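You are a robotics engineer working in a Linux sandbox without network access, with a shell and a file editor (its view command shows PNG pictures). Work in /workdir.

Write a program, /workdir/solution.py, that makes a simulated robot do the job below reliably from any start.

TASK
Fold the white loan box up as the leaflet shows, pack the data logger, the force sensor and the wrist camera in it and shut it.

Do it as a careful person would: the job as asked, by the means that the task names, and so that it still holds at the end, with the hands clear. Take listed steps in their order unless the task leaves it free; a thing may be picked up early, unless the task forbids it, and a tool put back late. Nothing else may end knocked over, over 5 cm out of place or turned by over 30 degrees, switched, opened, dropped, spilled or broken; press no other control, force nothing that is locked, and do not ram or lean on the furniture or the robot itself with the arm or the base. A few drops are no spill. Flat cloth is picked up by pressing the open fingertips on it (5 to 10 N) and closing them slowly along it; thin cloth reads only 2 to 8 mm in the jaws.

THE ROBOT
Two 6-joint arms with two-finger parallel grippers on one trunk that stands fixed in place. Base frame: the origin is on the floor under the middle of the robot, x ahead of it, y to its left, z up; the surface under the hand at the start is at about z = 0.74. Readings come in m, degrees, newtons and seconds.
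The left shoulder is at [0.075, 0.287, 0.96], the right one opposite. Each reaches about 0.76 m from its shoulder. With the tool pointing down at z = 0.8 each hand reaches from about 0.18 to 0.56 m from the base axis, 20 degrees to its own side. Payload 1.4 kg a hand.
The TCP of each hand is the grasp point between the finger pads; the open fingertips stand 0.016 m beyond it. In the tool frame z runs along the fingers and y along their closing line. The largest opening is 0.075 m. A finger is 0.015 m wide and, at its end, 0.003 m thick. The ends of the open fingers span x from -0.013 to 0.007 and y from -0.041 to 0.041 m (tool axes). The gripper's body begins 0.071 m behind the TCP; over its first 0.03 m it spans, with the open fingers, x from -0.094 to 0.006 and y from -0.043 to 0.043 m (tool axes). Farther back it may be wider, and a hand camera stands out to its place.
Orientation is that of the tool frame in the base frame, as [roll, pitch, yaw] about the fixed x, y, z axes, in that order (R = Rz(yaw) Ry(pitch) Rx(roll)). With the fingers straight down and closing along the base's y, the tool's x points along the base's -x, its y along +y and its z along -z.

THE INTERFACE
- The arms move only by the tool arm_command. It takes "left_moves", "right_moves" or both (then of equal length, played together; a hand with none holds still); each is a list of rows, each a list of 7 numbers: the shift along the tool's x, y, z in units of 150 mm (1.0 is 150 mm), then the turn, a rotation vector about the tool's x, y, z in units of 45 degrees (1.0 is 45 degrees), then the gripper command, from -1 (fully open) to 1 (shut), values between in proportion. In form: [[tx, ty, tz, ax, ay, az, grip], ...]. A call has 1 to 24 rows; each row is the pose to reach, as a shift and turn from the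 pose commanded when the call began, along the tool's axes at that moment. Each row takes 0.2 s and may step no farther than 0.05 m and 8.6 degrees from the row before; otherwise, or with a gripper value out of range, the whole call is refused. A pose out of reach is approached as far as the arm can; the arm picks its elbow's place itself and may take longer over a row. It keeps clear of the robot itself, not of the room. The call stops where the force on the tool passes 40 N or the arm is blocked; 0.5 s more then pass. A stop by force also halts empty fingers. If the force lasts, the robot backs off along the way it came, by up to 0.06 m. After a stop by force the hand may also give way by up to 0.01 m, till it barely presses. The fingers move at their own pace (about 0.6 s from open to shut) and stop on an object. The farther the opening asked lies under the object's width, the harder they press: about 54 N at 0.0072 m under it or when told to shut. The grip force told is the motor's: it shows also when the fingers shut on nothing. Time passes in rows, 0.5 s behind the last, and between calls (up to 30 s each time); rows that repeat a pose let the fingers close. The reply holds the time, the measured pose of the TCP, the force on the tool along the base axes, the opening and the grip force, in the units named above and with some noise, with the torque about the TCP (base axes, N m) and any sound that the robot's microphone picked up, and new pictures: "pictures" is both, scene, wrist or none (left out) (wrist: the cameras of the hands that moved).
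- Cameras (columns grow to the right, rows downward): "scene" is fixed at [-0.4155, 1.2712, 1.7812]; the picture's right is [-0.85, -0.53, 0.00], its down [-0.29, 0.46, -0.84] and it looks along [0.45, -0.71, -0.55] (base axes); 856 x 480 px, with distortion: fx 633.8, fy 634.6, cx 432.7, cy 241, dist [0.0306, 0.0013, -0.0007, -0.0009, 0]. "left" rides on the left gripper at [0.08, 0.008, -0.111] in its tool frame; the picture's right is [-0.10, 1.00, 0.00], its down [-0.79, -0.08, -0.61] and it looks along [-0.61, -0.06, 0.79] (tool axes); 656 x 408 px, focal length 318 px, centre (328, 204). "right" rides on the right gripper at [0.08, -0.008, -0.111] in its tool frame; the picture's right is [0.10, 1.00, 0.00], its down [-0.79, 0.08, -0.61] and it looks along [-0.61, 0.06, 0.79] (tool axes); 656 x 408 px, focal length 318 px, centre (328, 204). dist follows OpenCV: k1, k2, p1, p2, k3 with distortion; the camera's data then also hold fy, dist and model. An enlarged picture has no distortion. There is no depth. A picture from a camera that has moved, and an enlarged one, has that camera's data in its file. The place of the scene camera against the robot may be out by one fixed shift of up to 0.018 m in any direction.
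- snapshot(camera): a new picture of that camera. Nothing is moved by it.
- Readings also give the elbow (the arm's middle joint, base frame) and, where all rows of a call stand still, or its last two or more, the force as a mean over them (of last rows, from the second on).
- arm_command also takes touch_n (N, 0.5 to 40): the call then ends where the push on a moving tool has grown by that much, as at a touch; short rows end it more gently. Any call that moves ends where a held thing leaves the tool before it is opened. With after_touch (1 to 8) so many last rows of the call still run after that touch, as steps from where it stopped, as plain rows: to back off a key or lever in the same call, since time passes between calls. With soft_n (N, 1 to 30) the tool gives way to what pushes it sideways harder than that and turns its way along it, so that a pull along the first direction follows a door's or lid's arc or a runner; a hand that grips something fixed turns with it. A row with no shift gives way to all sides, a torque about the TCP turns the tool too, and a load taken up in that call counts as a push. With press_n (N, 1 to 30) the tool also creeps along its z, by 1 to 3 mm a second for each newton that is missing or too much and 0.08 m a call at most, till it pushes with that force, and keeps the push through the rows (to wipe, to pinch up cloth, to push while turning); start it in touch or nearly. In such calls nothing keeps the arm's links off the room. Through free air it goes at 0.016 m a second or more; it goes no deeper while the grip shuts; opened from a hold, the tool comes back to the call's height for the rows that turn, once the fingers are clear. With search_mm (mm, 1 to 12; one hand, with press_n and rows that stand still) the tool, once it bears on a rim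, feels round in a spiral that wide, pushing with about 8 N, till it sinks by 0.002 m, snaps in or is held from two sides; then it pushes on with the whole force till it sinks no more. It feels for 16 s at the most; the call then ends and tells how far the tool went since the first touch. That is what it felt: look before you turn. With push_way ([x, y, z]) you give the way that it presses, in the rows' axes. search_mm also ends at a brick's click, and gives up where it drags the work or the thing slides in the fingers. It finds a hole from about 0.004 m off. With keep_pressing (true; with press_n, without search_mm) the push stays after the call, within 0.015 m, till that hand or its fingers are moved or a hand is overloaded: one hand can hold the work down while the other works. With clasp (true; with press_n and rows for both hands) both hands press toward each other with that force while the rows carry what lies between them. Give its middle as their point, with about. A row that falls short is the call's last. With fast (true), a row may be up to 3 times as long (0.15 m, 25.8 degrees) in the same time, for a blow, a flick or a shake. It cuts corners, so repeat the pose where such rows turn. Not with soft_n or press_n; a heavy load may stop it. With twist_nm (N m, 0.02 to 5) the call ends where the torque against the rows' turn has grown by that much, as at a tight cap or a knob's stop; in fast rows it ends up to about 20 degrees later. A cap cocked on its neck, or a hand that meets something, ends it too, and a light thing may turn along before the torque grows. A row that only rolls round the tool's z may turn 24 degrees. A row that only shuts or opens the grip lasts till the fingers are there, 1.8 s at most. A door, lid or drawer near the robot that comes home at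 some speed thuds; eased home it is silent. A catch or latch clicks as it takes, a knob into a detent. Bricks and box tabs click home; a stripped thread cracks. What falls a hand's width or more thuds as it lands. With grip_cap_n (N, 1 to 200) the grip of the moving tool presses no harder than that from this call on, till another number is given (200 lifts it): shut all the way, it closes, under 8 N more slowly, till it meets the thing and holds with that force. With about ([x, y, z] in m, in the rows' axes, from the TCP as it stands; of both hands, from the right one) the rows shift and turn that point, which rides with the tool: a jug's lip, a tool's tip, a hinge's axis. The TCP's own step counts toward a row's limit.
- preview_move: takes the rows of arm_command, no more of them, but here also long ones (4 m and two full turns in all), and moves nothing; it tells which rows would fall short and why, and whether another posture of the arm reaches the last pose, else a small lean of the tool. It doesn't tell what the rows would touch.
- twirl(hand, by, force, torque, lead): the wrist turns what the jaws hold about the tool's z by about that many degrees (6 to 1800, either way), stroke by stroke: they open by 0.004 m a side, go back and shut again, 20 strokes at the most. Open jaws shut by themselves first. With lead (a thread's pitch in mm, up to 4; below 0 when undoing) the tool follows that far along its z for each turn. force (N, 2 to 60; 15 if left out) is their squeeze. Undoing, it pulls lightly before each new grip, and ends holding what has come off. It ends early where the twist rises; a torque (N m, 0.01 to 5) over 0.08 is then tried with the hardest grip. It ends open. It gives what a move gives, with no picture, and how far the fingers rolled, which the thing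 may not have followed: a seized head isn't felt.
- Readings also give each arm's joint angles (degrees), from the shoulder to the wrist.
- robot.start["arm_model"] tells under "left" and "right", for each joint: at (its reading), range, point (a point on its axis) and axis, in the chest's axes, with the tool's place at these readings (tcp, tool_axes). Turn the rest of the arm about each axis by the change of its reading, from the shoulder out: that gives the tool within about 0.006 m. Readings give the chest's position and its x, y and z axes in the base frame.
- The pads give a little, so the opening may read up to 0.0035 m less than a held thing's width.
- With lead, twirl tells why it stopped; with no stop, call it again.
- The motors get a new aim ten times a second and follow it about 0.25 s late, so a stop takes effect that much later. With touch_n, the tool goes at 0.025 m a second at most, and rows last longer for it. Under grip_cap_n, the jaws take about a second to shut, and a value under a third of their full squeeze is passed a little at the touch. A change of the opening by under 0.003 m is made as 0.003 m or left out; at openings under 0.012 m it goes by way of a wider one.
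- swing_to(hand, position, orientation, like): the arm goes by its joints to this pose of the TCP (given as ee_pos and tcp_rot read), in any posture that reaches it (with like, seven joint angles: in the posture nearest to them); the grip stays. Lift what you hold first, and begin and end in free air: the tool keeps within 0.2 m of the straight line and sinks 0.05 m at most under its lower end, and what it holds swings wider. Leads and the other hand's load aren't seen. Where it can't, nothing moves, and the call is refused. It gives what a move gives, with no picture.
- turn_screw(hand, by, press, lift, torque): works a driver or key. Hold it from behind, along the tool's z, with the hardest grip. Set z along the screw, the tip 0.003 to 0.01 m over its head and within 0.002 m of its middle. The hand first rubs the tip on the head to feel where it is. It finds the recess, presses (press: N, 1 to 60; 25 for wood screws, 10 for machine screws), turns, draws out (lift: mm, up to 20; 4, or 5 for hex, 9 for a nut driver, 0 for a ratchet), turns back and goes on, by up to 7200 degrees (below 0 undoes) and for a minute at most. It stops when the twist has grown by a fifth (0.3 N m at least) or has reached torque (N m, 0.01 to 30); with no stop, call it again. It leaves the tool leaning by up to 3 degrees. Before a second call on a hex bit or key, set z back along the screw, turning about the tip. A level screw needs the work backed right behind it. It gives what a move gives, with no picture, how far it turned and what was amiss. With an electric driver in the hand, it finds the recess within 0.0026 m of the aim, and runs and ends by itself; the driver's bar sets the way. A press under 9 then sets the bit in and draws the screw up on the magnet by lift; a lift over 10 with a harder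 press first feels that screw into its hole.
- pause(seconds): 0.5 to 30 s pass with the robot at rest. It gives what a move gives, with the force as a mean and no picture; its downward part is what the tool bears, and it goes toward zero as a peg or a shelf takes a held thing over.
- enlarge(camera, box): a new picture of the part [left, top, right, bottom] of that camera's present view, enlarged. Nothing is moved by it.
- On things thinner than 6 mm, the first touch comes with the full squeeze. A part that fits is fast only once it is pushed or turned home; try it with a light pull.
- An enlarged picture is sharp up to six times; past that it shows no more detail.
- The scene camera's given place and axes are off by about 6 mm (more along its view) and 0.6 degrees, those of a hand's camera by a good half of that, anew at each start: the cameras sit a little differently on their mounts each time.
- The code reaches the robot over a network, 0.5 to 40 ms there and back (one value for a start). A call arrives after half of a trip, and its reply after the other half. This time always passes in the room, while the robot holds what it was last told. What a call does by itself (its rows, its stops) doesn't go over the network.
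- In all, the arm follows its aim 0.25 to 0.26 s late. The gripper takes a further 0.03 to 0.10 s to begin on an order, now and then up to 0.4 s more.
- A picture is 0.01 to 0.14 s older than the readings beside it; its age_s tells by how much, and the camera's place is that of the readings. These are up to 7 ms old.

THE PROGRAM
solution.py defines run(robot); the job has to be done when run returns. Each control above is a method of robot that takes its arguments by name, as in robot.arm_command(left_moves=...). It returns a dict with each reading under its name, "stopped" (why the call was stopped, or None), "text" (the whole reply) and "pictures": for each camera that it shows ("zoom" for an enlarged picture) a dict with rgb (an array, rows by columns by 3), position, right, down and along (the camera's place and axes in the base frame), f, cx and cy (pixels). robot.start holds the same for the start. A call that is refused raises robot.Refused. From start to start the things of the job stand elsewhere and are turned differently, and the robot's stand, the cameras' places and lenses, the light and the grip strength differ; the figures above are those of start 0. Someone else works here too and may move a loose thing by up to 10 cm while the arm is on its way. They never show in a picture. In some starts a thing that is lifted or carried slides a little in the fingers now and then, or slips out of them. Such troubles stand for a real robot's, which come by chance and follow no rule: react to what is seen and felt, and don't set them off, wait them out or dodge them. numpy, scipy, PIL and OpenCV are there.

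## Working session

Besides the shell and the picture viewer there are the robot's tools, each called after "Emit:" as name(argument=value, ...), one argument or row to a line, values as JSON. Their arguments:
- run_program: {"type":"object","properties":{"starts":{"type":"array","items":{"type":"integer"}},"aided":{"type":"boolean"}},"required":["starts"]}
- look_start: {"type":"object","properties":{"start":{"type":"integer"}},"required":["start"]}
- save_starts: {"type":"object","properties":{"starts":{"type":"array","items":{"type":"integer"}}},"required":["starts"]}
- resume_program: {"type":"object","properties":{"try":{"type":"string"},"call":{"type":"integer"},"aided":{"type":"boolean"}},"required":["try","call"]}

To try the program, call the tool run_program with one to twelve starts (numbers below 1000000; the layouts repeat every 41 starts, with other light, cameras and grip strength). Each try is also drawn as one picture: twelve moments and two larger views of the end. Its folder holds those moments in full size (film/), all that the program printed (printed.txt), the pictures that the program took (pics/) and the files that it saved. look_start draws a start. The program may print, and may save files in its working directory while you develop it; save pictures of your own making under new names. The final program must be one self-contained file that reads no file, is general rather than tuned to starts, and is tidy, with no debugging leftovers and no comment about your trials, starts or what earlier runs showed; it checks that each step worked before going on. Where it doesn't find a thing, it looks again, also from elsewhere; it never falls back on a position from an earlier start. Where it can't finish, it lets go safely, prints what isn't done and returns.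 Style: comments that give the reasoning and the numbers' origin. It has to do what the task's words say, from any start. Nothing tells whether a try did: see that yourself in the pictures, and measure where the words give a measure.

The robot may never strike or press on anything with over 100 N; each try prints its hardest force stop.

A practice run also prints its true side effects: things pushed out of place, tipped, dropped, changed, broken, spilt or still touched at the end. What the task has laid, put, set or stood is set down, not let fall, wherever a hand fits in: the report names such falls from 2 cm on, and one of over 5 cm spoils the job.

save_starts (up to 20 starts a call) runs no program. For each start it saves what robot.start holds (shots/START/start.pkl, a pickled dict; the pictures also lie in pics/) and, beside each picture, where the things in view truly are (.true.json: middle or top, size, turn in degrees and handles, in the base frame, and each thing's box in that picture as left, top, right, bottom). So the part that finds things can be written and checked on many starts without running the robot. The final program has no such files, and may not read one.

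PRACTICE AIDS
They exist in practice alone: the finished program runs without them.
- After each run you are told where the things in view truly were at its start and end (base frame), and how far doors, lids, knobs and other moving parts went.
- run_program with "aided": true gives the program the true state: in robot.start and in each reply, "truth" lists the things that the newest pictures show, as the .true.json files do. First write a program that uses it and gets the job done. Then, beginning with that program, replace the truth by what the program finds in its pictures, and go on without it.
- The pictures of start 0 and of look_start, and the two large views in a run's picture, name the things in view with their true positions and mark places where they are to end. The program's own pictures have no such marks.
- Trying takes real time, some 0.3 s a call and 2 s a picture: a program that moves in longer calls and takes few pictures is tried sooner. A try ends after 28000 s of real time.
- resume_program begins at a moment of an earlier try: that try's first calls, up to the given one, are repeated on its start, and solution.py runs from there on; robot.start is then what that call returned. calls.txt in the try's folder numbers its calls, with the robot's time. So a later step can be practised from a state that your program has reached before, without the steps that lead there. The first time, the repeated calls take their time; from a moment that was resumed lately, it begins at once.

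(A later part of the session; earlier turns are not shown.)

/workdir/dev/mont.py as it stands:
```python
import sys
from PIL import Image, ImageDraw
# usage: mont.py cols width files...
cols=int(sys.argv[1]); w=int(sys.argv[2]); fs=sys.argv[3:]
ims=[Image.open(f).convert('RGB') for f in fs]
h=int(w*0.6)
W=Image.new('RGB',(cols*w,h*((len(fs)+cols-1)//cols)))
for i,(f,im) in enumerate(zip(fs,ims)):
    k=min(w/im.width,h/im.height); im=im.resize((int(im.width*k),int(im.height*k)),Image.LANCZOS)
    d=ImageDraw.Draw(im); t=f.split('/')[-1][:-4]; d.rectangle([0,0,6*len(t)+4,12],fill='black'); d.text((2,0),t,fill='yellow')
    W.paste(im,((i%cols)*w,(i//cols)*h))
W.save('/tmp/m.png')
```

```bash
cd /workdir && cat dev/p1.py; for f in e14 e17 e18 e20 e16; do echo "## $f"; cat dev/$f.py; done
```

```text
def here(a): p,R=a.pose(a.q);return a.frame.local(p),a.frame.R.T@R
def rise(a,z=110):
    p=here(a)[0];a.to(push=0*Z);a.to((p[0],p[1],max(z,p[2])),step=20)
def above(a,p,R,gap=0,z=110):
    rise(a,z);a.to((p[0],p[1],max(z,p[2])),R,gap,step=35,swing=True)
def press(b,a,u,v,R,F=16,gap=0):
    above(a,(u,v,0),R,gap);a.to((u,v,14),step=20);a.to((u,v,2),step=4);a.to(push=-F*Z);b.play()
def carry(b,name,to):
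    a=b.right;a.frame=WORLD;t=b.T[name];p=np.array(t['centre'])*1000-TABLE
    above(a,p,stance(200),OPEN,70);b.play();b.snap(a);t=b.T[name];p=np.array(t['centre'])*1000-TABLE
    R=stance(215+wrap(t['yaw']-215,{'data logger':180,'wrist camera':90,'force sensor':1}[name]))
    above(a,p,R,OPEN,50);a.to((p[0],p[1],5));b.play();a.to(gap=0);b.play(grip_cap_n=25)
    above(a,(*to,0),stance(180),0,60);a.to((*to,4));b.play();a.to(gap=OPEN);b.play(grip_cap_n=200);rise(a);b.play()
def drag(b,holds,goal,F=10):
    for a,p,R in holds: above(a,(*p,0),R,OPEN if len(holds)==1 else 0,60);a.to((*p,14),step=20);a.to((*p,2),step=4);a.to(push=-F*Z)
    b.play();mu=.3
    for i in range(3):
        for a,p,R in holds:
            a.accept();a.frame=goal;d=vec(*p,0)-a.tip()*[1,1,0]
            a.to(push=-F*Z+mu*F*d/max(norm(d),4))
        b.play()
        n=max(norm(vec(*p,2)-a.tip()) for a,p,R in holds)/6
        for a,p,R in holds: a.to((*p,2),R,step=max(norm(vec(*p,2)-a.tip())/n,.3))
        b.play();b.say('drag',*[h[0] for h in holds])
        if max(norm(vec(*p,2)-a.tip()) for a,p,R in holds)<7:break
        mu+=.05
    for a,p,R in holds: a.accept();a.to(push=-F*Z);rise(a,40)
    b.play();b.look();print(b.box.origin,b.box.yaw)
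def lift(b,a,H,e,L,R,top):
    H=vec(*H);e=vec(*e);ax=np.cross(e,Z);D=lambda t:turn(ax,t)@e
    def W(t,out=0,z=0):
        Q=turn(ax,min(t*.7-6,16));return H+(L+out)*D(t)+z*Z-Q@e*37.5,Q@R
    above(a,*W(0,8),OPEN,60);a.to(*W(0,8,10));b.play()
    a.to(*W(0,7,-2),step=4);b.play();a.accept();a.to(push=-8*Z);b.play();a.accept()
    for fz in(-2,0,2,4,6):
        z=a.tip()[2];a.to(push=-4.5*e+fz*Z);b.play();a.accept()
        if fz>-2 and a.tip()[2]>z+.8:break
    for F in(-1.5*e-12*Z,-4*e-6*Z): a.to(push=F);b.play();a.accept()
    b.say('seat',a);d=a.tip()-W(0)[0]
    def go(ts,f=4.5):
        for t in ts: a.to(*W(t,d@e,d[2]+1),push=-f*D(t)+.7*D(t+90),step=30)
        b.play();b.say('at %d'%t,a)
    go([1,3]+list(range(6,top+1,6)));b.wait(6);go(range(top-6,17,-6),3.5)
    rise(b.arms[a is b.left],50);a.to(push=0*Z);a.to(here(a)[0]+25*e,step=8);b.play();b.say('rest')
def brace(b,a):
    o=b.arms[a is b.left];o.to(push=o.frame.R.T@vec(*(-.7*a.push[:2]),o.push[2]))
def shove(b,a,way,limit,tol=3):
    for i in range(3):
        lag=(here(a)[0]-a.tip())@way;F=a.frame.R.T@a.push
        if lag<tol or F@way>limit-.1:break
        p,_,points,axes=a.chain(a.q);give=((np.cross(axes,p-points)@a.frame.R@way)**2/STIFFNESS).sum()
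        a.to(push=F+way*min(lag/give,limit-F@way));brace(b,a);b.play()
def fold(b,a,H,e,L,R,t0,F=4.):
    H=vec(*H);e=vec(*e);ax=np.cross(e,Z);under=min(L*cs(t0)[1]-3,24)
    def W(t,out=0):
        c,s=cs(t);g=min(L*c+25,OPEN-2*out);Q=turn(ax,-5*(70-t)/(70-t0))
        return H+(L*c+1.5*s+out)*e-Q@e*(g/2+out)+(L*s-under-2*(t-t0)/(70-t0))*Z,Q@R,g+2*out
    above(a,*W(t0,8),80);a.to(*W(t0,8));b.play()
    a.to(*W(t0),push=-F*e);brace(b,a);b.play();b.say('seat',a)
    for t in np.linspace(t0,70,4)[1:]:
        a.to(*W(t),step=6);b.play();shove(b,a,cs(t)[0]*Z-cs(t)[1]*e,8,4);b.say('at %d %.1f'%(t,norm(a.push)),a)
    a.to(H+(L-under-2)*Z,gap=0);b.play();a.accept();a.to(push=0*Z);o=b.arms[a is b.left];rise(o,30);b.play();a.accept();b.say('gripped %.1f'%a.opening,a)
def ear(b,a,su,sv,t0=30):
    H=vec(su*89,sv*78.3,0);way=su*sv;az=90*sv+way*t0
    p=H+43*vec(*cs(az),0)+32*Z;az=180+wrap(az+way*55-180,180)-way*55
    above(a,p+su*(t0<40)*12*X,stance(az),55,75);a.to(p+su*(t0<40)*12*X);b.play();a.to(p,gap=0);b.play();a.accept();b.say('ear %.1f'%a.opening,a)
    roll(b,a,H,way*Z,143-t0);b.play();b.say('twisted',a);b.wait(6);roll(b,a,H,way*Z,-55);a.to(gap=30);rise(a,75);b.play();b.say('free');b.look()
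def roll(b,a,H,axis,angle,**k):
    p,R=here(a);H=vec(*H)
    for t in np.linspace(0,angle,int(abs(angle)/6)+2)[1:]: Q=turn(axis,t);a.to(H+Q@(p-H),Q@R,**k)
def overfold(b,a,e,angle=50):
    H=here(a)[0]*[1,1,0]+1.5*Z;ax=np.cross(e,Z)
    roll(b,a,H,ax,angle,push=-2*Z);b.play();b.say('rolled',a);b.wait(7);roll(b,a,H,ax,-angle,push=0*Z);return H
def letgo(b,a): a.to(gap=40);rise(a,80);b.play();b.say('back');b.look()
def front(b,L,R,u=15):
    S=stance(90,0,30);above(L,(92,48,0),S,45,80);L.to((92,48,22));b.play();L.to((88,48,22),gap=0);b.play();L.accept();p,S=here(L)
    L.to(p+45*Z,turn(X,-4)@S);b.play();b.say('lifted',L)
    def go(P,lam,g,F): R.to(vec(u,*P)-g/2*vec(0,*cs(lam)),stance(180,0,-lam),g,vec(0,*F),step=8)
    above(R,(u,-215,0),stance(180,0,-55),0,50);R.to((u,-215,10));R.to((u,-163,10));b.play()
    L.to(p,S);L.to(push=-14*Z);b.play();b.say('down',L,R)
    for t in range(15,91,5):
        c,s=cs(t);go((-81.5-86*c-4*s,1.5+86*s-4*c),55-t/18,np.interp(t,(60,90),(0,45)),(3*s,3*c))
        if t%45==0:brace(b,R);b.play();b.say('wall %d'%t,R)
    for t in range(10,141,10):
        c,s=cs(t);P=vec(-81.5,50.7)+6.7*vec(*cs(90-t/2))+30*vec(s,c)+2.5*vec(-c,s);lam=np.interp(t,(0,70,90,135,160),(50,40,30,5,0))
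        go(P,lam,(P[0]+86)/cs(lam)[0] if t>=70 else 46,(max(7*c,4),-8*s))
        if t%30==0:brace(b,R);b.play();shove(b,R,vec(0,max(c,0),-s)/norm((max(c,0),s)),14,4);b.say('roll %d %.0f'%(t,norm(R.push)),R)
    R.to((u,-72,9),stance(180),27,vec(0,3,-14),step=5);b.play();b.say('deep',R);shove(b,R,-Z,26,3);b.say('deep %.0f'%norm(R.push),R)
    R.to((u,-78,9),gap=0,push=-5*Z);b.play();b.say('squeezed %.1f'%R.opening,R);b.snap(R);b.wait(3)
    R.to(push=0*Z);brace(b,R);R.to(gap=35);b.play();b.say('open',R);L.to(push=0*Z);L.to(gap=40);rise(L,80);rise(R,80);b.play();b.snap(R);b.say('free')
def hold_front(b,R,lean,u=0):
    S=stance(180,lean);above(R,(u,-78,0),S,40,75);R.to((u,-78,18));b.play();R.to(gap=0);b.play();R.accept();b.say('front held %.1f'%R.opening,R);return here(R)
def wing(b,L,R,s,goal,over=56):
    p,S=hold_front(b,R,8 if s>0 else -28);low,rho,lean=(90,55,0) if s>0 else (124,40,-15);L.frame=R.frame=b.box=goal
    def B(t,P): return turn(Y,-s*t)@P+vec(.5*t,0,low*cs(t)[1]+min(t,8))
    for t in np.linspace(8,rho,8): R.to(B(t,p),turn(Y,-s*t)@S,step=20)
    H=vec(s*82,222,1.5);G=stance(90,0,30);Q=turn(Y,lean);up=Q@Z;P=B(rho,H)-10*Z;above(L,P+55*up,Q@G,OPEN,P[2]+55);b.play();b.snap(L);b.say('rolled',R)
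    print('wing at',b.where('right lid wing' if s>0 else 'left lid wing'),P)
    L.to(P+Q@(s*12,0,16));b.play();L.to(P+16*up,gap=0);b.play();b.say('gripped %.1f'%L.opening,L)
    for t in np.linspace(rho,0,12)[1:]: Q=turn(Y,lean*t/rho);R.to(B(t,p),turn(Y,-s*t)@S,step=40);L.to(B(t,H)+20*Q@Z,Q@G,step=40)
    b.play();b.say("down",L,R);R.to(gap=40);L.to(push=-4*Z);b.play();rise(R,75);b.play();L.accept();b.snap(L)
    overfold(b,L,s*X,over);letgo(b,L)
def seat(b,R):
    above(R,(0,-78,0),stance(180),30,60);R.to((0,-78,18));b.play();R.to(gap=7);b.play();R.accept();p=here(R)[0]
    R.to(p-18*Y,stance(180,0,18),push=-7*Z);b.play();b.say('tilt %.1f'%R.opening,R)
    R.to(push=0*Z);b.play();b.say('unload',R);R.to(gap=25);b.play();b.say('open',R);R.to(p+5*Z,stance(180),50);above(R,(0,-76,0),stance(260,0,-5),50,70);R.to(gap=0);b.play();b.look()
    R.to((0,-76,70));R.to((0,-76,52),step=4);R.to(push=-10*Z);b.play();b.say('top pressed',R);R.to(push=-22*Z);b.play();b.say('top pressed',R);rise(R,70);b.play();b.say('free');b.look()
def flap(b,L,R,goal,over,top=75):
    p,S=hold_front(b,R,0);L.frame=R.frame=b.box=goal;E=vec(0,-83,0);rho=25;lean=35
    def B(t,P): return E+turn(X,t)@(P-E)+min(t,6)*Z
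    for t in np.linspace(6,rho,5): R.to(B(t,p),turn(X,t)@S,step=20)
    H=vec(-35,283.9,1.5);G=stance(180,-20);Q=turn(X,-lean);up=Q@Z;P=B(rho-2,H);above(L,P+55*up,Q@G,OPEN,P[2]+45);b.play();b.snap(L);b.say('pitched',R)
    print('flap at',b.where('lid flap'),P)
    L.to(P+Q@(0,12,16));b.play();L.to(P+16*up,gap=0);b.play();b.say('gripped %.1f'%L.opening,L)
    for t in np.linspace(rho,0,12)[1:]: Q=turn(X,-lean*t/rho);R.to(B(t,p),turn(X,t)@S,step=40);L.to(B(t,H)+20*Q@Z,Q@G,step=40)
    L.to(push=-5*Z);b.play();b.say('down',L,R);L.accept();overfold(b,L,Y,over);r=here(L)[0][2]-1.5
    for t in np.linspace(0,top,16)[1:]: Q=turn(X,t*35/top);L.to(vec(-35,81.5,1.5)+202*vec(0,*cs(t))+r*Q@Z,Q@G,step=40)
    b.play();b.say('raised',L,R);b.wait(6);L.to(gap=OPEN);b.play();L.to(here(L)[0]+(0,0,35));b.play();b.say('let go',L);L.to((-60,330,240),stance(160,-20,25));b.play()
    R.to(gap=40);b.play();rise(R,80);b.play();b.say('free');b.look()
def pack(b,name,to):
    a=b.right;a.frame=WORLD;t=b.T[name];p=np.array(t['centre'])*1000-TABLE
    R=stance(215+wrap(t['yaw']-215,{'data logger':180,'wrist camera':90,'force sensor':1}[name]))
    above(a,p,R,OPEN,80);a.to((p[0],p[1],5));b.play();a.to(gap=0);b.play(grip_cap_n=25);a.frame=b.box
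    above(a,(*to,0),stance(180),0,80);b.play();b.snap(a);a.to((*to,8));b.play();b.say(name,a);a.to(gap=a.opening+10);b.play(grip_cap_n=200);rise(a,80);b.play()
## e14
def main(b,L,R):
    rise(L);b.play()
    press(b,R,115,-55,stance(270,-8,-35),16);b.say('hold',R)
    lift(b,L,(86.5,42,0),-X,222.2,stance(90,0,20),54)
    above(L,(0,160,0),stance(90,0,20),0,100);b.play();b.look();b.say('free')
    for s,n in((1,'right side'),(-1,'left side')):
        b.need(n,6);press(b,R,-25*s,-50,stance(230,-10,-30),18)
        fold(b,L,(86.5*s,50,0),s*X,49.2,stance(90,0,40),b.T[n]['now']);b.need(n,70)
        above(R,(0,-200,0),stance(230,0,-25),0,80);b.play();H=overfold(b,L,s*X,50)
        if s>0:
            b.play();b.look();press(b,R,-112,-55,stance(260,0,-30),14);H=here(L)[0]*[1,1,0]+(-173,0,1.5)
            roll(b,L,H,-Y,60);b.play();b.say('tipped',L);b.wait(6);roll(b,L,H,Y,35);b.play();rise(R,60);b.play();roll(b,L,H,Y,25)
        letgo(b,L);L.to((0,150,100));b.play()
    press(b,L,0,160,stance(130,0,20),12)
    ear(b,R,1,-1);ear(b,R,-1,-1);R.to((0,-150,90));rise(L,80);b.play()
    press(b,R,0,-120,stance(230,0,-35),12)
    ear(b,L,1,1);ear(b,L,-1,1);rise(R);L.to((0,300,120));b.play();b.zoom()
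## e17
def main(b,L,R):
    front(b,L,R,0)
## e18
def main(b,L,R):
    L.to((60,200,110));above(L,(-100,220,0),stance(90,0,15),OPEN,190);b.play()
    seat(b,R)
    wing(b,L,R,-1,spot(346,0,0));b.need('front wall',85)
    L.to((0,222,190));b.play()
    wing(b,L,R,1,spot(370,-10,0));L.to((-20,290,170));b.play()
    flap(b,L,R,spot(380,60,0),15);b.zoom((0,100,60),200)
    for n,to in(('data logger',(-35,28)),('wrist camera',(-45,-30)),('force sensor',(35,-10))): pack(b,n,to)
    b.snap(R);b.zoom((0,100,60),200)
## e20
def main(b,L,R):
    def tell(t,*a):
        b.upd(b.robot.snapshot(camera='right'));b.zoom((0,30,70),130);b.say(t,*a)
    above(R,(0,-68,0),stance(180,0,-50),0,80);R.to((0,-68,50),step=4);R.to(push=-10*Z)
    def U(T,s): return vec(81.5,1.5)+49.2*vec(*cs(min(90,T*.77)))+s*vec(*cs(T))+3*vec(*cs(T-90))
    def go(T,s,g,lam,F=2.5): L.to(vec(0,*(U(T,s)+g/2*vec(*cs(-lam)))),turn(X,-lam)@stance(180,np.interp(T,(20,120),(-28,-10))),g,F*vec(0,*cs(T+90)),step=14)
    def two(T,F=3): d=vec(85,36)-U(T,58);go(T,58,min(norm(d),75),np.degrees(np.arctan2(-d[1],d[0])),F)
    L.to((0,320,110),turn(X,-58)@stance(180,-32),0);L.to((0,310,15));L.to((0,255,15));b.play();b.say('under',L,R)
    for T in range(20,121,5):
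        go(T,np.interp(T,(55,110),(125,58)),np.interp(T,(80,120),(0,75)),58,np.interp(T,(20,110),(.5,3)))
        if T in(60,90,120):brace(b,L);b.play()
    for T in range(130,151,5): two(T)
    b.play();tell('T150',L)
    R.to(push=0*Z);R.to((0,-72,58));R.to((0,-125,62));R.to((0,-125,125));b.play()
    def P(T,f,out=2,r=26): return vec(0,*(vec(81.5,50.7)+153.3*vec(*cs(T))+r*vec(*cs(T+f))+out*vec(*cs(T+f-90))))
    f0=b.T.get('lid flap',{'now':53})['now'];R.to(P(148,f0,20));R.to(P(148,f0),step=5);b.play();tell('at flap',R)
    for f in np.linspace(f0,125,7): T=148+7*(f-f0)/(125-f0);R.to(P(T,f),push=-4*vec(0,*cs(T)),step=5)
    b.play();tell('folded',R,L)
    for T in(158,161,164,167,170): R.to(P(T,125-(T-155)*.3),step=20);two(T)
    b.play();tell('entered',R,L)
    two(172,5);b.play();R.to(push=0*Z);R.to(here(R)[0]+(0,-30,3),step=6);b.play();tell('off',R,L);b.need('lid flap',88)
    for T in(176,180):two(T,6)
    b.play();tell('down',L);b.need('lid flap',85)
    R.to((0,-100,90));R.to((0,-58,85),stance(180,0,-35));R.to((0,-58,54),step=4);R.to(push=-6*Z);b.play();tell('pressed',R);R.to(push=-18*Z);b.play();b.say('pressed',R);b.wait(8)
    L.to(push=0*Z);L.to(here(L)[0]+(0,15,10));L.to(here(L)[0]+(0,80,60));b.play();rise(R,80);R.to((0,-150,130));b.play();tell('free');b.wait(10);tell('later');b.wait(30);tell('later')
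## e16
def trial(b,a,n,H,e,L,R,lean,f,follow):
    H=vec(*H);ax=np.cross(e,Z);D=lambda t:turn(ax,t)@e
    def W(t,out=0,z=0):
        Q=turn(ax,t*follow-lean);return H+(L+out)*D(t)+z*Z-Q@e*37.5,Q@R
    b.look();above(a,*W(0,8),OPEN,50);a.to(*W(0,8,10));b.play();b.snap(a);s='%s lean %d f %.1f from %.1f:'%(n,lean,f,b.T[n]['now'])
    a.to(*W(0,7,-2),step=4);b.play();a.accept();a.to(push=-8*Z);b.play();a.accept()
    rel=lambda:' (%.1f %.1f)'%((a.tip()-W(0)[0])@e,(a.tip()-W(0)[0])[2]);s+=rel()
    for fz in(-2,0,2,4,6):
        z=a.tip()[2];a.to(push=-4.5*e+fz*Z);b.play();a.accept()
        if fz>-2 and a.tip()[2]>z+.8:break
    s+=rel()
    for F in(-1.5*e-12*Z,-f*e-8*Z): a.to(push=F);brace(b,a);b.play();a.accept()
    s+=' re'+rel();d=a.tip()-W(0)[0]
    for ts in([1,2,4,7],[10,14],[19,25],[32,40]):
        for t in ts: a.to(*W(t,d@e,d[2]+1),push=-f*e+Z,step=30)
        b.play();s+=' |%.0f'%b.T[n]['now']+rel()
        if t>10 and b.T[n]['now']<3:break
    ok=b.T[n]['now']>20
    a.to(here(a)[0]+20*e,push=0*Z,step=8);brace(b,a);b.play();print(s);return ok
def main(b,L,R):
    rise(L);b.play()
    for hold,n,H,e,l,S in(((20,-55),'left side',(-86.5,45,0),-X,49.2,stance(90,0,20)),((-20,-55),'right side',(86.5,45,0),X,49.2,stance(90,0,25))):
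        press(b,R,*hold,stance(230,-10,-30),20)
        for k in((14,6,0),(20,6,.3),(20,8,0),(14,4.5,.6),(28,6,.3)):
            if trial(b,L,n,H,e,l,S,*k):break
        above(L,(0,160,0),stance(90,0,20),0,90);rise(R,50);b.play()
```

```bash
cd /workdir && for f in lib.py aid.py mk.sh dry.py cal2.py t1.py plan_view.py; do echo "## $f"; cat dev/$f; done; ls runs | tail -5; ls runs/006_* | head -30
```

```text
## lib.py
import glob,pickle,json,time,sys
for f in sorted(glob.glob('/workdir/src/*.py')): exec(compile(open(f).read(),f,'exec'))
np.set_printoptions(precision=1,suppress=True,linewidth=200)
TRUE=[spot(o[0]*1000,o[1]*1000,np.degrees(y)) for o,y in (pickle.load(open('/workdir/dev/trueposes.pkl','rb'))[i] for i in range(41))]
def arms(): return [Arm(h,vec(60,y,220)) for h,y in(('left',300),('right',-300))]
def draw(v,frame,folds={},text=''):
    im=np.ascontiguousarray(np.uint8(v.rgb.clip(0,255))[...,::-1]);fr=panel_frames(frame,folds);k,n=v.silhouette(fr)
    if len(k):
        px=v.project(edge_points(fr,v.camera().origin)[k]);e,ok=v.find_edges(px,n,2)
        for p,o in zip(px,ok): cv2.circle(im,tuple(int(c) for c in (p*16).round()),28,(255,0,0) if o else (0,0,255),-1,cv2.LINE_AA,4)
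    cv2.putText(im,text,(5,400),0,.9,(0,255,255),2);return im
def montage(ims,cols=4,w=400):
    ims=[cv2.resize(i,(w,w*i.shape[0]//i.shape[1]),interpolation=cv2.INTER_AREA) for i in ims];ims+=[0*ims[0]]*(-len(ims)%cols)
    cv2.imwrite('/tmp/m.png',np.vstack([np.hstack(ims[i:i+cols]) for i in range(0,len(ims),cols)]))
## aid.py

# ---- development only
np.set_printoptions(precision=1,suppress=True,linewidth=200)
class Aid(Rig):
    def shoulder(s,name): return vec(60,300 if name=='left' else -300,220)
    def __init__(s,robot,st=23):
        s.T={};Rig.__init__(s,robot)
        for a in s.arms:
            c=np.array(CAL[st,a.name]);B=expm(c[15:18]);d=vec(0,0,40.9)
            a.calibrate(np.r_[c[:6],c[12:15]*1000+B@d-d,c[15:18],c[6:9]*1000,c[9:12]]);a.gap=a.opening if a.opening>3 else 0;s.regain(a)
        s.look()
    def note(s,r):
        Rig.note(s,r);s.upd(r)
        ex=[l for l in r['text'].split('\n') if l and not l.startswith(('clock','left_','right_','chest','left joints allow','right joints allow','swung','picture','stops so far'))]
        if ex and len(ex)<4:print('  !!',str(ex)[:230])
        for l in r['text'].split('\n'):
            if any(w in l for w in('sound','click','thud','heard')):print('  SOUND',l[:150])
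    def upd(s,r): s.T.update({t['name'].replace('white loan box','').strip():t for t in r.get('truth',[])})
    def look(s):
        b=s.T[''];s.box=spot(b['centre'][0]*1000,b['centre'][1]*1000,b['yaw'])
        for a in s.arms:a.frame=s.box
    def say(s,tag,*arms):
        t='%s t%.0f'%(tag,s.reply['clock'])
        for a in arms: t+=' %s%s e%s F%s'%(a.name[0],a.tip().round(),(a.tip()-a.frame.local(a.pose(a.q)[0])).round(),(a.force@a.frame.R).round())
        b=s.T[''];t+=' |%s %.0f/%.0f '%(s.box.local(np.array(b['centre'])*1000-TABLE).round(),b['yaw'],b['tilt'])
        now={''.join(w[0] for w in n.split()):round(v['now']) for n,v in s.T.items() if 'now' in v};old=getattr(s,'old',{})
        t+=' '.join('%s=%d'%(k,v) for k,v in sorted(now.items()) if abs(v-old.get(k,0))>0);s.old=now
        print(' '.join(t.replace('. ',' ').replace('.]',']').split()))
    def zoom(s,P=(0,0,30),half=130):
        c=SCENE;d=(s.box.world(P)+TABLE)/1000-c['position'];z=d@c['along']
        u=c['cx']+c['f']*(d@c['right'])/z;v=c['cy']+c['f']*(d@c['down'])/z;w=c['f']*half/1000/z
        s.upd(s.robot.enlarge(camera='scene',box=[int(max(u-w*1.78,0)),int(max(v-w,0)),int(min(u+w*1.78,856)),int(min(v+w,480))]))
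    def where(s,n): return s.box.local(np.array(s.T[n]['pivot'])*1000-TABLE).round() if n in s.T else None
    def need(s,n,lo):
        if s.T[n]['now']<lo: raise Trouble(n)
    def snap(s,a): s.upd(s.robot.snapshot(camera=a.name))
def run(robot):
    b=Aid(robot)
    try: main(b,b.left,b.right)
    except Trouble as e:
        import traceback;print('TROUBLE',e,[f.lineno for f in traceback.extract_tb(e.__traceback__)]);b.say('end',*b.arms);b.zoom()
## mk.sh
cd /workdir; cat src/a_head.py src/b_arm.py src/c_rig.py dev/calconst.py dev/aid.py dev/p1.py dev/$1.py > solution.py; python3 dev/dry.py $2 | grep -E "TROUBLE|Error|CLOSE"
## dry.py
# kinematic dry run of solution.py; optional arg x,y,yaw of the box
import pickle,sys,os,numpy as np
src=open('/workdir/solution.py').read();st=pickle.load(open('/workdir/runs/031_start23/log.pkl','rb'))[0][1]
st['pictures']=pickle.load(open('/workdir/shots/23/start.pkl','rb'))['pictures']
if len(sys.argv)>1:
    x,y,w=eval(sys.argv[1]);t=[t for t in st['truth'] if t['name']=='white loan box'][0];t['centre'][:2]=x/1000,y/1000;t['yaw']=w
os.chdir('/tmp');G={};exec(compile(src,'/workdir/solution.py','exec'),G);Rot=G['Rotation']
rpy=lambda a:Rot.from_euler('xyz',a,degrees=True).as_matrix()
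import traceback,functools
from scipy.spatial.distance import cdist
N0=src[:src.index('def main(')].count('\n')
@functools.lru_cache(None)
def cloud(g):
    P=[]
    for z,x0,t in((0,-5.5,2),(-15,-19,5),(-30,-33,8),(-51,-52,16),(-68,-94,24),(-74,-94,42),(-104,-94,42)):
        y=max(t,min(t,25)+g/2);P+=[(x,yy,z) for x in np.linspace(x0,6,5) for yy in np.linspace(-y,y,5)]
    P+=[(-44+28.5*np.cos(a),28.5*np.sin(a),z) for a in np.arange(8)*np.pi/4 for z in(-125,-150,-180,-212)]
    P+=[(88+a,b,-138+c) for a in(-14,14) for b in(-20,20) for c in(-14,14)]+[(x,0,-130) for x in(0,25,50)]
    return np.array(P)
ARM={h:G['Arm'](h,G['vec'](60,y,220)) for h,y in(('left',300),('right',-300))}
class M:
    def __init__(s): s.start=st;s.g={'left':75,'right':75};s.P={h:(np.array(st[h+'_ee_pos']),rpy(st[h+'_tcp_rot'])) for h in('left','right')}
    def rep(s):
        r=dict(st,stopped=None,text='clock',clock=0);r['pictures']=dict(st['pictures'],zoom=st['pictures']['scene'])
        for h,(p,R) in s.P.items(): r[h+'_ee_pos']=p;r[h+'_tcp_rot']=Rot.from_matrix(R).as_euler('xyz',degrees=True)
        return r
    def swing_to(s,hand,position,orientation): s.P[hand]=(np.array(position),rpy(orientation));return s.rep()
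    def arm_command(s,**k):
        for h in s.P:
            if h+'_moves' in k: w=np.array(k[h+'_moves'][-1]);p,R=s.P[h];s.P[h]=(p+R@w[:3]*.15,R@G['expm'](np.radians(w[3:6]*45)))
        return s.rep()
    def pause(s,**k): return s.rep()
    enlarge=snapshot=pause
ball=np.array([(x,y,z) for x in(-1,0,1) for y in(-1,0,1) for z in(-1,0,1) if x or y or z],float);ball*=35/np.linalg.norm(ball,axis=1)[:,None]
def body(a,q,g):
    p,R,P,_=a.chain(q);return np.vstack([cloud(round(g))@R.T+p]+[x+ball for x in [P[4],*np.linspace(P[3],P[2],7)]])
play=G['Rig'].play;SEEN={}
def checked(b,**k):
    best=np.full(4,1e9)
    for i in range(max(len(a.rows) for a in b.arms)):
        rows=[a.rows[min(i,len(a.rows)-1)] if a.rows else (a.aim,a.gap,a.q) for a in b.arms]
        A=[body(a,r[0],r[1]) for a,r in zip(b.arms,rows)];Q=[body(a,r[2],r[1]) for a,r in zip(b.arms,rows)]
        c=np.vstack(A+Q)
        best=np.minimum(best,[np.hypot(np.maximum(c[:,0]-150,0),np.maximum(c[:,2]-153,0)).min(),cdist(*A).min(),cdist(*Q).min(),min(np.degrees(np.minimum(q-G['RANGE'][0],G['RANGE'][1]-q)).min() for r in rows for q in(r[0],r[2]))])
    ln=[f.lineno for f in traceback.extract_stack() if f.name=='main'][-1]
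    if (best<[18,22,22,2]).any() and not SEEN.get(ln):SEEN[ln]=1;print('CLOSE shelf %.0f aims %.0f hands %.0f joint %.0f'%tuple(best),[(f.name,f.lineno-N0) for f in traceback.extract_stack() if 'solution' in f.filename][1:])
    return play(b,**k)
look0=G['Aid'].look
def look(s):
    if not hasattr(s,'box'): look0(s)
    for a in s.arms:a.frame=s.box
G['Aid'].look=look
G['Rig'].play=checked;G['Aid'].need=lambda *a:0
G['run'](M())
## cal2.py
import sys,pickle,glob
exec(open('/workdir/dev/kin.py').read())
from scipy.optimize import least_squares
np.set_printoptions(precision=2,suppress=True,linewidth=200)
D=pickle.load(open('/workdir/dev/cal1.pkl','rb'))
for o in D[23,'right'][1][:8]:
    f=o['fit'];Q=f[1]@o['R'].T;print('tcp',(f[0]+Q@(o['tp']-o['p'])-o['tp'])*1000,'rot',np.degrees(logR(Q)),np.degrees(o['q']).round())
def grav(K,q):
    p,R,J,P=K.fk(q,True);A=J[3:].T
    ms=[(1,(P[1]+P[2])/2,1.3),(2,(P[2]+P[3])/2,.9),(3,P[4],.45),(4,P[5],.38),(5,p+R@[-.044,0,-.095],.7)]
    return np.array([sum(A[j]@np.cross(c-P[j],[0,0,-9.81*m]) for i,c,m in ms if i>=j) for j in range(6)])
for key,(m,O) in D.items():
    O=[o for o in O if o['fit'][2]>60]
    if not O: continue
    K=Kin(m)
    for o in O:
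        o['q']=K.ik(o['tp'],o['tR'],o['q']);o['g']=grav(K,o['q']);o['s']=np.sign(o['qc']-o['q'])
        C=np.linalg.inv(o['fit'][4])*1.0+np.diag([.0003**2]*3+[.001**2]*3);o['L']=np.linalg.cholesky(np.linalg.inv(C)).T
    def res(x,raw=False):
        r=[]
        for o in O:
            p,R=K.fk(o['q']+x[:6]+x[18:24]*o['g']+x[24:30]*o['s']+x[30:36]*np.tanh(o['g']/.05)+x[36:42]*(o['q']-K.q0))
            B=rv(x[15:18]);p=K.pt[0]+B@(p-K.pt[0])+x[12:15];R=B@R
            cp=p+R@(o['tR'].T@(o['p']-o['tp'])+x[6:9]);cR=R@rv(x[9:12])@o['tR'].T@o['R']
            e=np.r_[cp-o['fit'][0],logR(cR@o['fit'][1].T)]
            r.append(np.r_[(e[:3]+np.cross(e[3:],p-cp))*1000,np.degrees(e[3:])] if raw else o['L']@e)
        return np.array(r) if raw else np.r_[np.ravel(r),x/sig]
    print(key,len(O))
    for name,on in(('off',[]),('base',[12]),('sag',[18]),('dir',[24]),('play',[30]),('gain',[36]),('sag+play',[18,30]),('all',[12,18,24,30,36])):
        sig=np.full(42,1e-7);sig[:6]=.05;sig[6:9]=.004;sig[9:12]=.008
        for k in on:sig[k:k+6]=.01
        s=least_squares(res,np.zeros(42),x_scale=sig,loss='soft_l1',max_nfev=12)
        print('  ',name,round(s.cost),np.median(np.abs(res(s.x,True)),0))
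        if name in('all',):
            x=s.x;print('     off',np.degrees(x[:6]),'cam',x[6:9]*1000,np.degrees(x[9:12]),'base',x[12:15]*1000,np.degrees(x[15:18]));print('     sag',np.degrees(x[18:24]),'dir',np.degrees(x[24:30]),'play',np.degrees(x[30:36]),'gain%',x[36:]*100)
    print('   dead',np.degrees(np.median([np.abs(o['qc']-o['q']) for o in O],0)),'mean',np.degrees(np.mean([o['qc']-o['q'] for o in O],0)))
## t1.py
exec(open('/workdir/dev/lib.py').read())
ims=[]
for i in range(41):
    st=pickle.load(open('/workdir/shots/%d/start.pkl'%i,'rb'));a=arms()[0];a.read(st);v=View(a,st['pictures']['left'])
    t=time.time();s,f=search([v],spot(420,160),{},230,180);t1=time.time();F=Fit([v],f,{},25,5,reaches=(14,10,7,4,3))
    print(i,'%.0f'%s,F.hits,'%.2f'%F.agreement,(F.frame.origin-TRUE[i].origin).round(),np.degrees(logm(F.frame.R@TRUE[i].R.T)).round(),end=' | ')
    if F.agreement<.9:ims.append(draw(v,F.frame,{},str(i)))
print(t1-t,time.time()-t1)
if ims:montage(ims[:12])
## plan_view.py
import json,glob,pickle,numpy as np,cv2
T=pickle.load(open('dev/trueposes.pkl','rb'))
exec(open('dev/kin.py').read());exec(open('dev/vis0.py').read())
tiles=[];LAY=[]
S=200
for i in range(41):
    d={}
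    for f in glob.glob('shots/%d/**/*.true.json'%i,recursive=True):
        j=json.load(open(f));j=j if isinstance(j,list) else j.get('things',j)
        for t in j: d[t['name']]=t
    LAY.append(d)
    c=pickle.load(open('shots/%d/start.pkl'%i,'rb'))['pictures']['scene']
    p,R,K=camof(c)
    Y,X=np.meshgrid(.75-np.arange(int(1.3*S))/S,.95-np.arange(int(.9*S))/S)
    uv=proj(p,R,K,np.stack([X,Y,0*X+.74],-1)).astype('f4')
    im=cv2.remap(np.ascontiguousarray(c['rgb'][...,::-1]),uv[...,0],uv[...,1],cv2.INTER_LINEAR)
    px=lambda P:np.int32(np.c_[(.75-P[:,1])*S,(.95-P[:,0])*S])
    def box(t,col):
        a=np.radians(t['yaw']);B=np.array([[np.cos(a),-np.sin(a)],[np.sin(a),np.cos(a)]])
        cv2.polylines(im,[px(np.array([(1,1),(1,-1),(-1,-1),(-1,1)])*np.array(t['size'][:2])/2@B.T+t['centre'][:2])],True,col)
    for n,col in(('leaflet',(0,255,255)),('data logger',(255,0,0)),('force sensor',(0,0,255)),('wrist camera',(255,0,255))):
        if n in d: box(d[n],col)
    for y in(-.3,.3):cv2.circle(im,tuple(int(v) for v in px(np.array([[.06,y]]))[0]),3,(0,128,255),-1)
    cv2.circle(im,tuple(int(v) for v in px(np.array([[.35,0]]))[0]),2,(0,0,255),-1)
    cv2.putText(im,str(i),(2,12),0,.45,(0,255,255));tiles.append(im)
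pickle.dump(LAY,open('dev/lay.pkl','wb'))
tiles.append(0*im)
cv2.imwrite('/tmp/m.png',np.vstack([np.hstack(tiles[r*6:r*6+6]) for r in range(7)]))
055_start23
056_start23
057_start23
058_start23
059_start23
runs/006_start23:
calls.txt
film
film.png
log.pkl
pics
printed.txt
solution.py

runs/006_start24:
calls.txt
film
film.png
log.pkl
pics
printed.txt
solution.py

runs/006_start4:
calls.txt
film
film.png
log.pkl
pics
printed.txt
solution.py
```

```bash
cd /workdir && python3 dev/plan_view.py && python3 - <<'E'
import pickle,numpy as np
L=pickle.load(open('/workdir/dev/lay.pkl','rb'))
T=pickle.load(open('/workdir/dev/trueposes.pkl','rb'))
for i,d in enumerate(L):
    f=lambda n:(' %4d %4d %4d'%(d[n]['centre'][0]*1000,d[n]['centre'][1]*1000,d[n]['yaw']) if n in d else ' '*15)
    print(i,'%4d %4d %4d'%(T[i][0][0]*1000,T[i][0][1]*1000,np.degrees(T[i][1])),'|',f('data logger'),'|',f('force sensor')[:10],'|',f('wrist camera'),'|',f('leaflet'))
print(set(n for d in L for n in d))
E
```

```text
0  365   85   -8 |   431 -354   45 |   475 -188 |   233 -109   72 |                
1  384   41    9 |   271 -183  -36 |   234  -91 |   461 -238  112 |                
2  373  347  -12 |   347   73   48 |   468   44 |   472  -83  159 |                
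3  525   43   28 |   763 -241 -121 |   640 -189 |   544 -261   53 |                
4  368   34    3 |   492 -329  -32 |   393 -226 |   626 -217  170 |                
5  464  241  -25 |   517  -22  -61 |   662  -59 |   580 -136 -119 |                
6  424  176   40 |   309  -86   27 |   409  -65 |   447 -187   98 |                
7  416  229   22 |   548  -26  -18 |   464 -225 |   409  -51  137 |                
8  506  116    6 |   607 -229  130 |   408 -131 |   518 -332  178 |                
9  484   68   17 |   390 -378   43 |   535 -212 |   522 -326  -38 |                
10  286   98   -9 |   437 -150  -83 |   328 -154 |   406 -232  101 |                
11  490  205    6 |   663  -59  112 |   263 -268 |   435 -169 -111 |                
12  436  106   33 |   402 -279  -90 |   655 -183 |   501 -199  -70 |                
13  466   76  -30 |   575 -201   58 |   459 -167 |   487 -296   -9 |                
14  368  144   -7 |   601 -116  -40 |   465 -204 |   356 -151  -87 |                
15  467  182   27 |   451 -239   45 |   454  -39 |   678 -127   48 |                
16  333  103   10 |   529 -105 -102 |   498 -236 |   345 -191  170 |                
17  524  212   18 |   629  -33   16 |   532 -195 |   452   -2  159 |                
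18  426  169   39 |   327 -103 -145 |   486 -186 |   237 -160 -135 |                
19  391  132  161 |   295 -381  129 |   412 -360 |   245 -225   30 |                
20  504   67   -4 |   484 -183   64 |   481 -278 |   361 -249  -93 |                
21  384   75  -17 |   215 -181  -81 |   427 -227 |   301 -227   15 |                
22  382  118  -21 |   468 -150  -26 |   577 -110 |   368 -130 -119 |                
23  402  118    6 |   292 -130  -66 |   478 -267 |   465 -187 -157 |                
24  385   74    6 |   372 -218  169 |   615 -121 |   385 -136   97 |                
25  433   86   -6 |   582 -123  -73 |   450 -206 |   452 -338  171 |                
26  432  142   -2 |   599 -198 -168 |   573  -95 |   354 -210  171 |                
27  489  203   17 |   568  -51  113 |   378  -46 |   681  -68    4 |                
28  518   81    5 |   543 -216 -112 |   746 -304 |   467 -217  -79 |                
29  410  114  -13 |   288 -161   80 |   379 -184 |   491 -223  -62 |                
30  411  214   22 |   627 -164  148 |   533 -114 |   426 -144 -116 |                
31  317  215   36 |   331 -122  168 |   238 -110 |   442  -69  143 |   630  190  -99
32  390  339   -1 |   263  114 -152 |   392   62 |   286    8   19 |                
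33  299   40    1 |   534 -251  100 |   429 -241 |   329 -229  -15 |                
34  378   62    6 |   459 -249  129 |   331 -225 |   237  -79   23 |                
35  365  118   22 |   526 -301   16 |   364 -276 |   256 -261  109 |                
36  416  154   -9 |   532 -220   -4 |   535 -119 |   375 -161  135 |                
37  424  140    4 |   428 -308  136 |   465 -139 |   592 -166  -69 |                
38  294  140    7 |   421 -122  -44 |   406 -245 |   328 -134   58 |   594  185  -87
39  432   -8   18 |   310 -236  -68 |   537 -200 |   451 -336  180 |                
40  299   63    7 |   494 -115 -139 |   294 -154 |   423 -246 -156 |                
{'data logger', 'white loan box right lid wing', 'white loan box right side', 'white loan box right front ear', 'white loan box inside', 'white loan box lid flap', 'white loan box right back ear', 'white loan box left back ear', 'force sensor', 'white loan box back wall', 'white loan box left side', 'wrist camera', 'leaflet', 'white loan box left lid wing', 'white loan box wall top', 'white loan box left front ear', 'white loan box', 'white loan box inner wall', 'white loan box lid', 'white loan box front wall'}
```

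View /tmp/m.png

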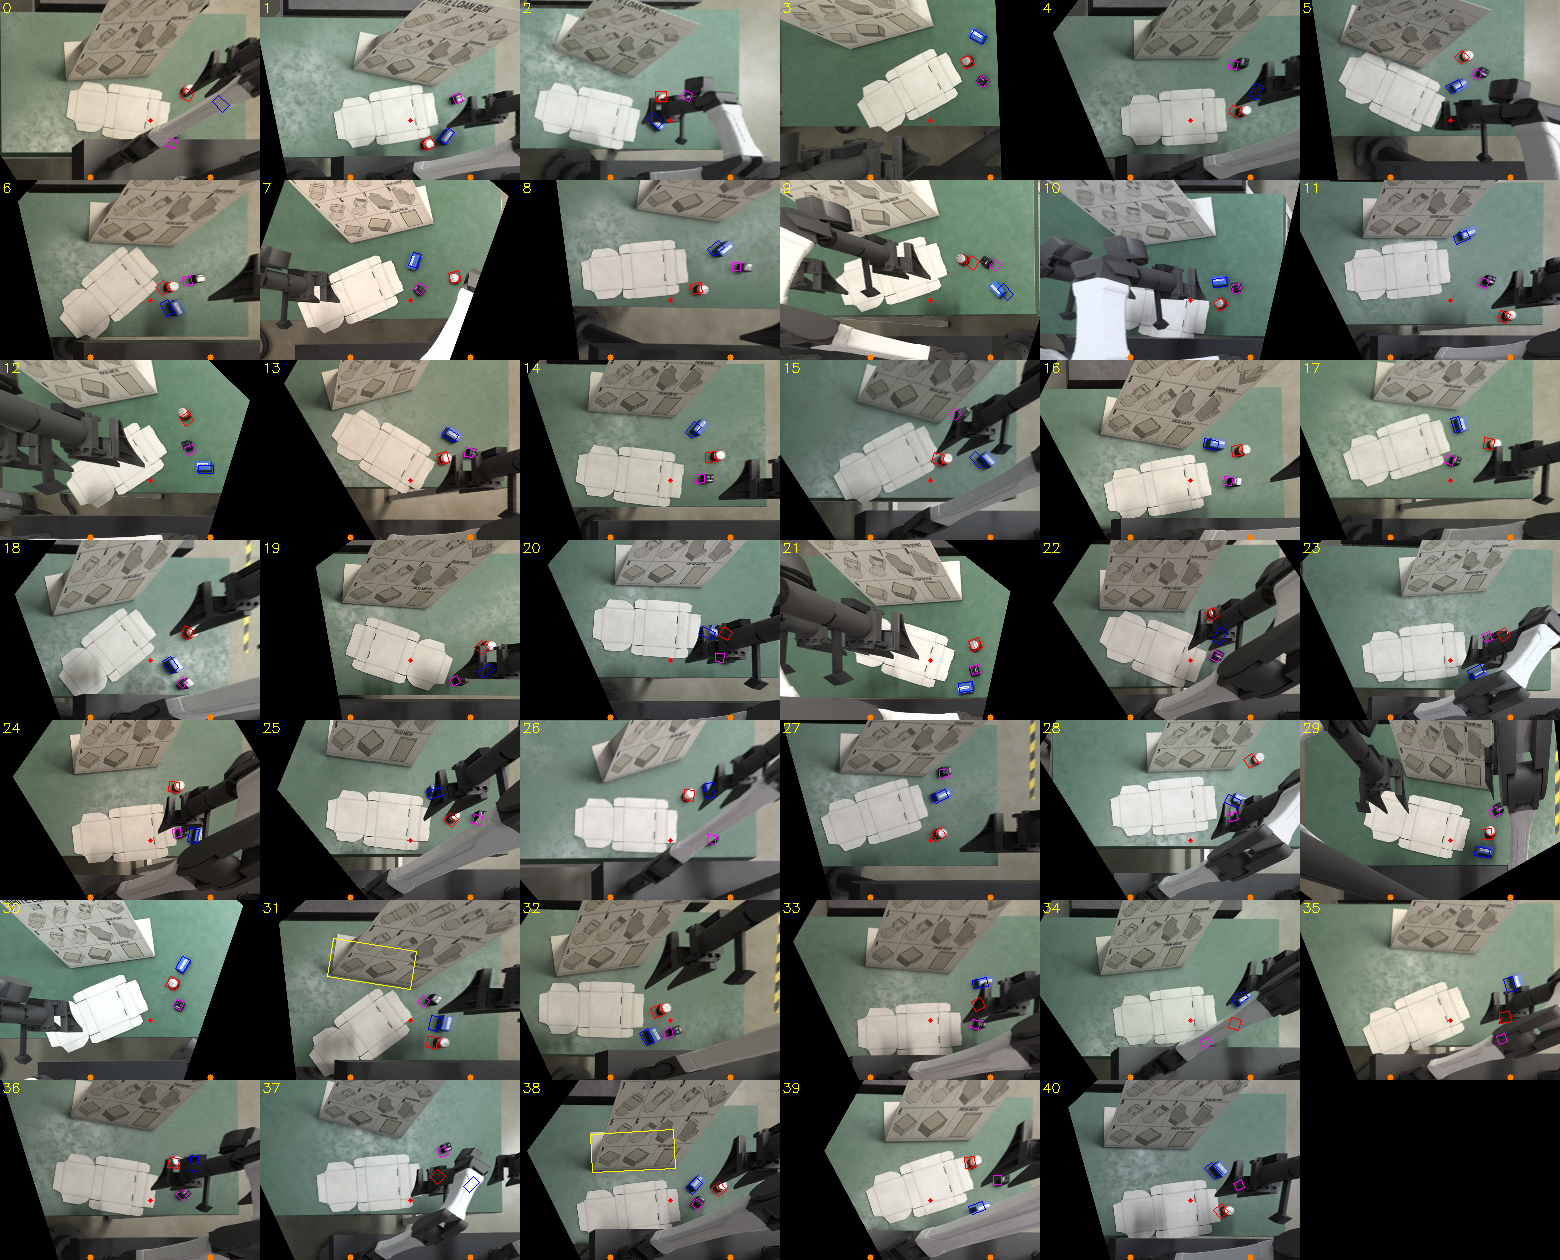

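```bash
cd /workdir && ls runs/056_start23 runs/056_start23/pics | head -60; cat runs/056_start23/pics/$(ls runs/056_start23/pics | grep -m1 'right.json'); head -5 runs/056_start23/calls.txt | cut -c1-200; df -h /workdir | tail -1; du -sh runs; python3 dev/mont.py 3 530 shots/{3,9,16,24,30,32}/pics/*right.png
```

```text
runs/056_start23:
calls.txt
film
film.png
pics
printed.txt
solution.py

runs/056_start23/pics:
190_right.json
190_right.png
207_left.json
207_left.png
213_left.json
213_left.png
222_left.json
222_left.png
229_left.json
229_left.png
238_left.json
238_left.png
252_zoom.json
252_zoom.png
256_right.json
256_right.png
264_right.json
264_right.png
271_right.json
271_right.png
275_right.json
275_right.png
276_zoom.json
276_zoom.png
{"position": [0.2611, -0.0056, 0.9447], "right": [-0.1748, 0.983, 0.057], "down": [0.76, 0.0979, 0.6425], "along": [0.626, 0.1555, -0.7641], "f": 318.1, "cx": 328.0, "cy": 204.0, "age_s": 0.041}1 0.8 s swing_to
2 1.6 s swing_to
3 3.5 s arm_command
4 3.6 s snapshot
5 8.1 s arm_command
/dev/vda        252G  2.0G   80G   3% /
433M	runs
```

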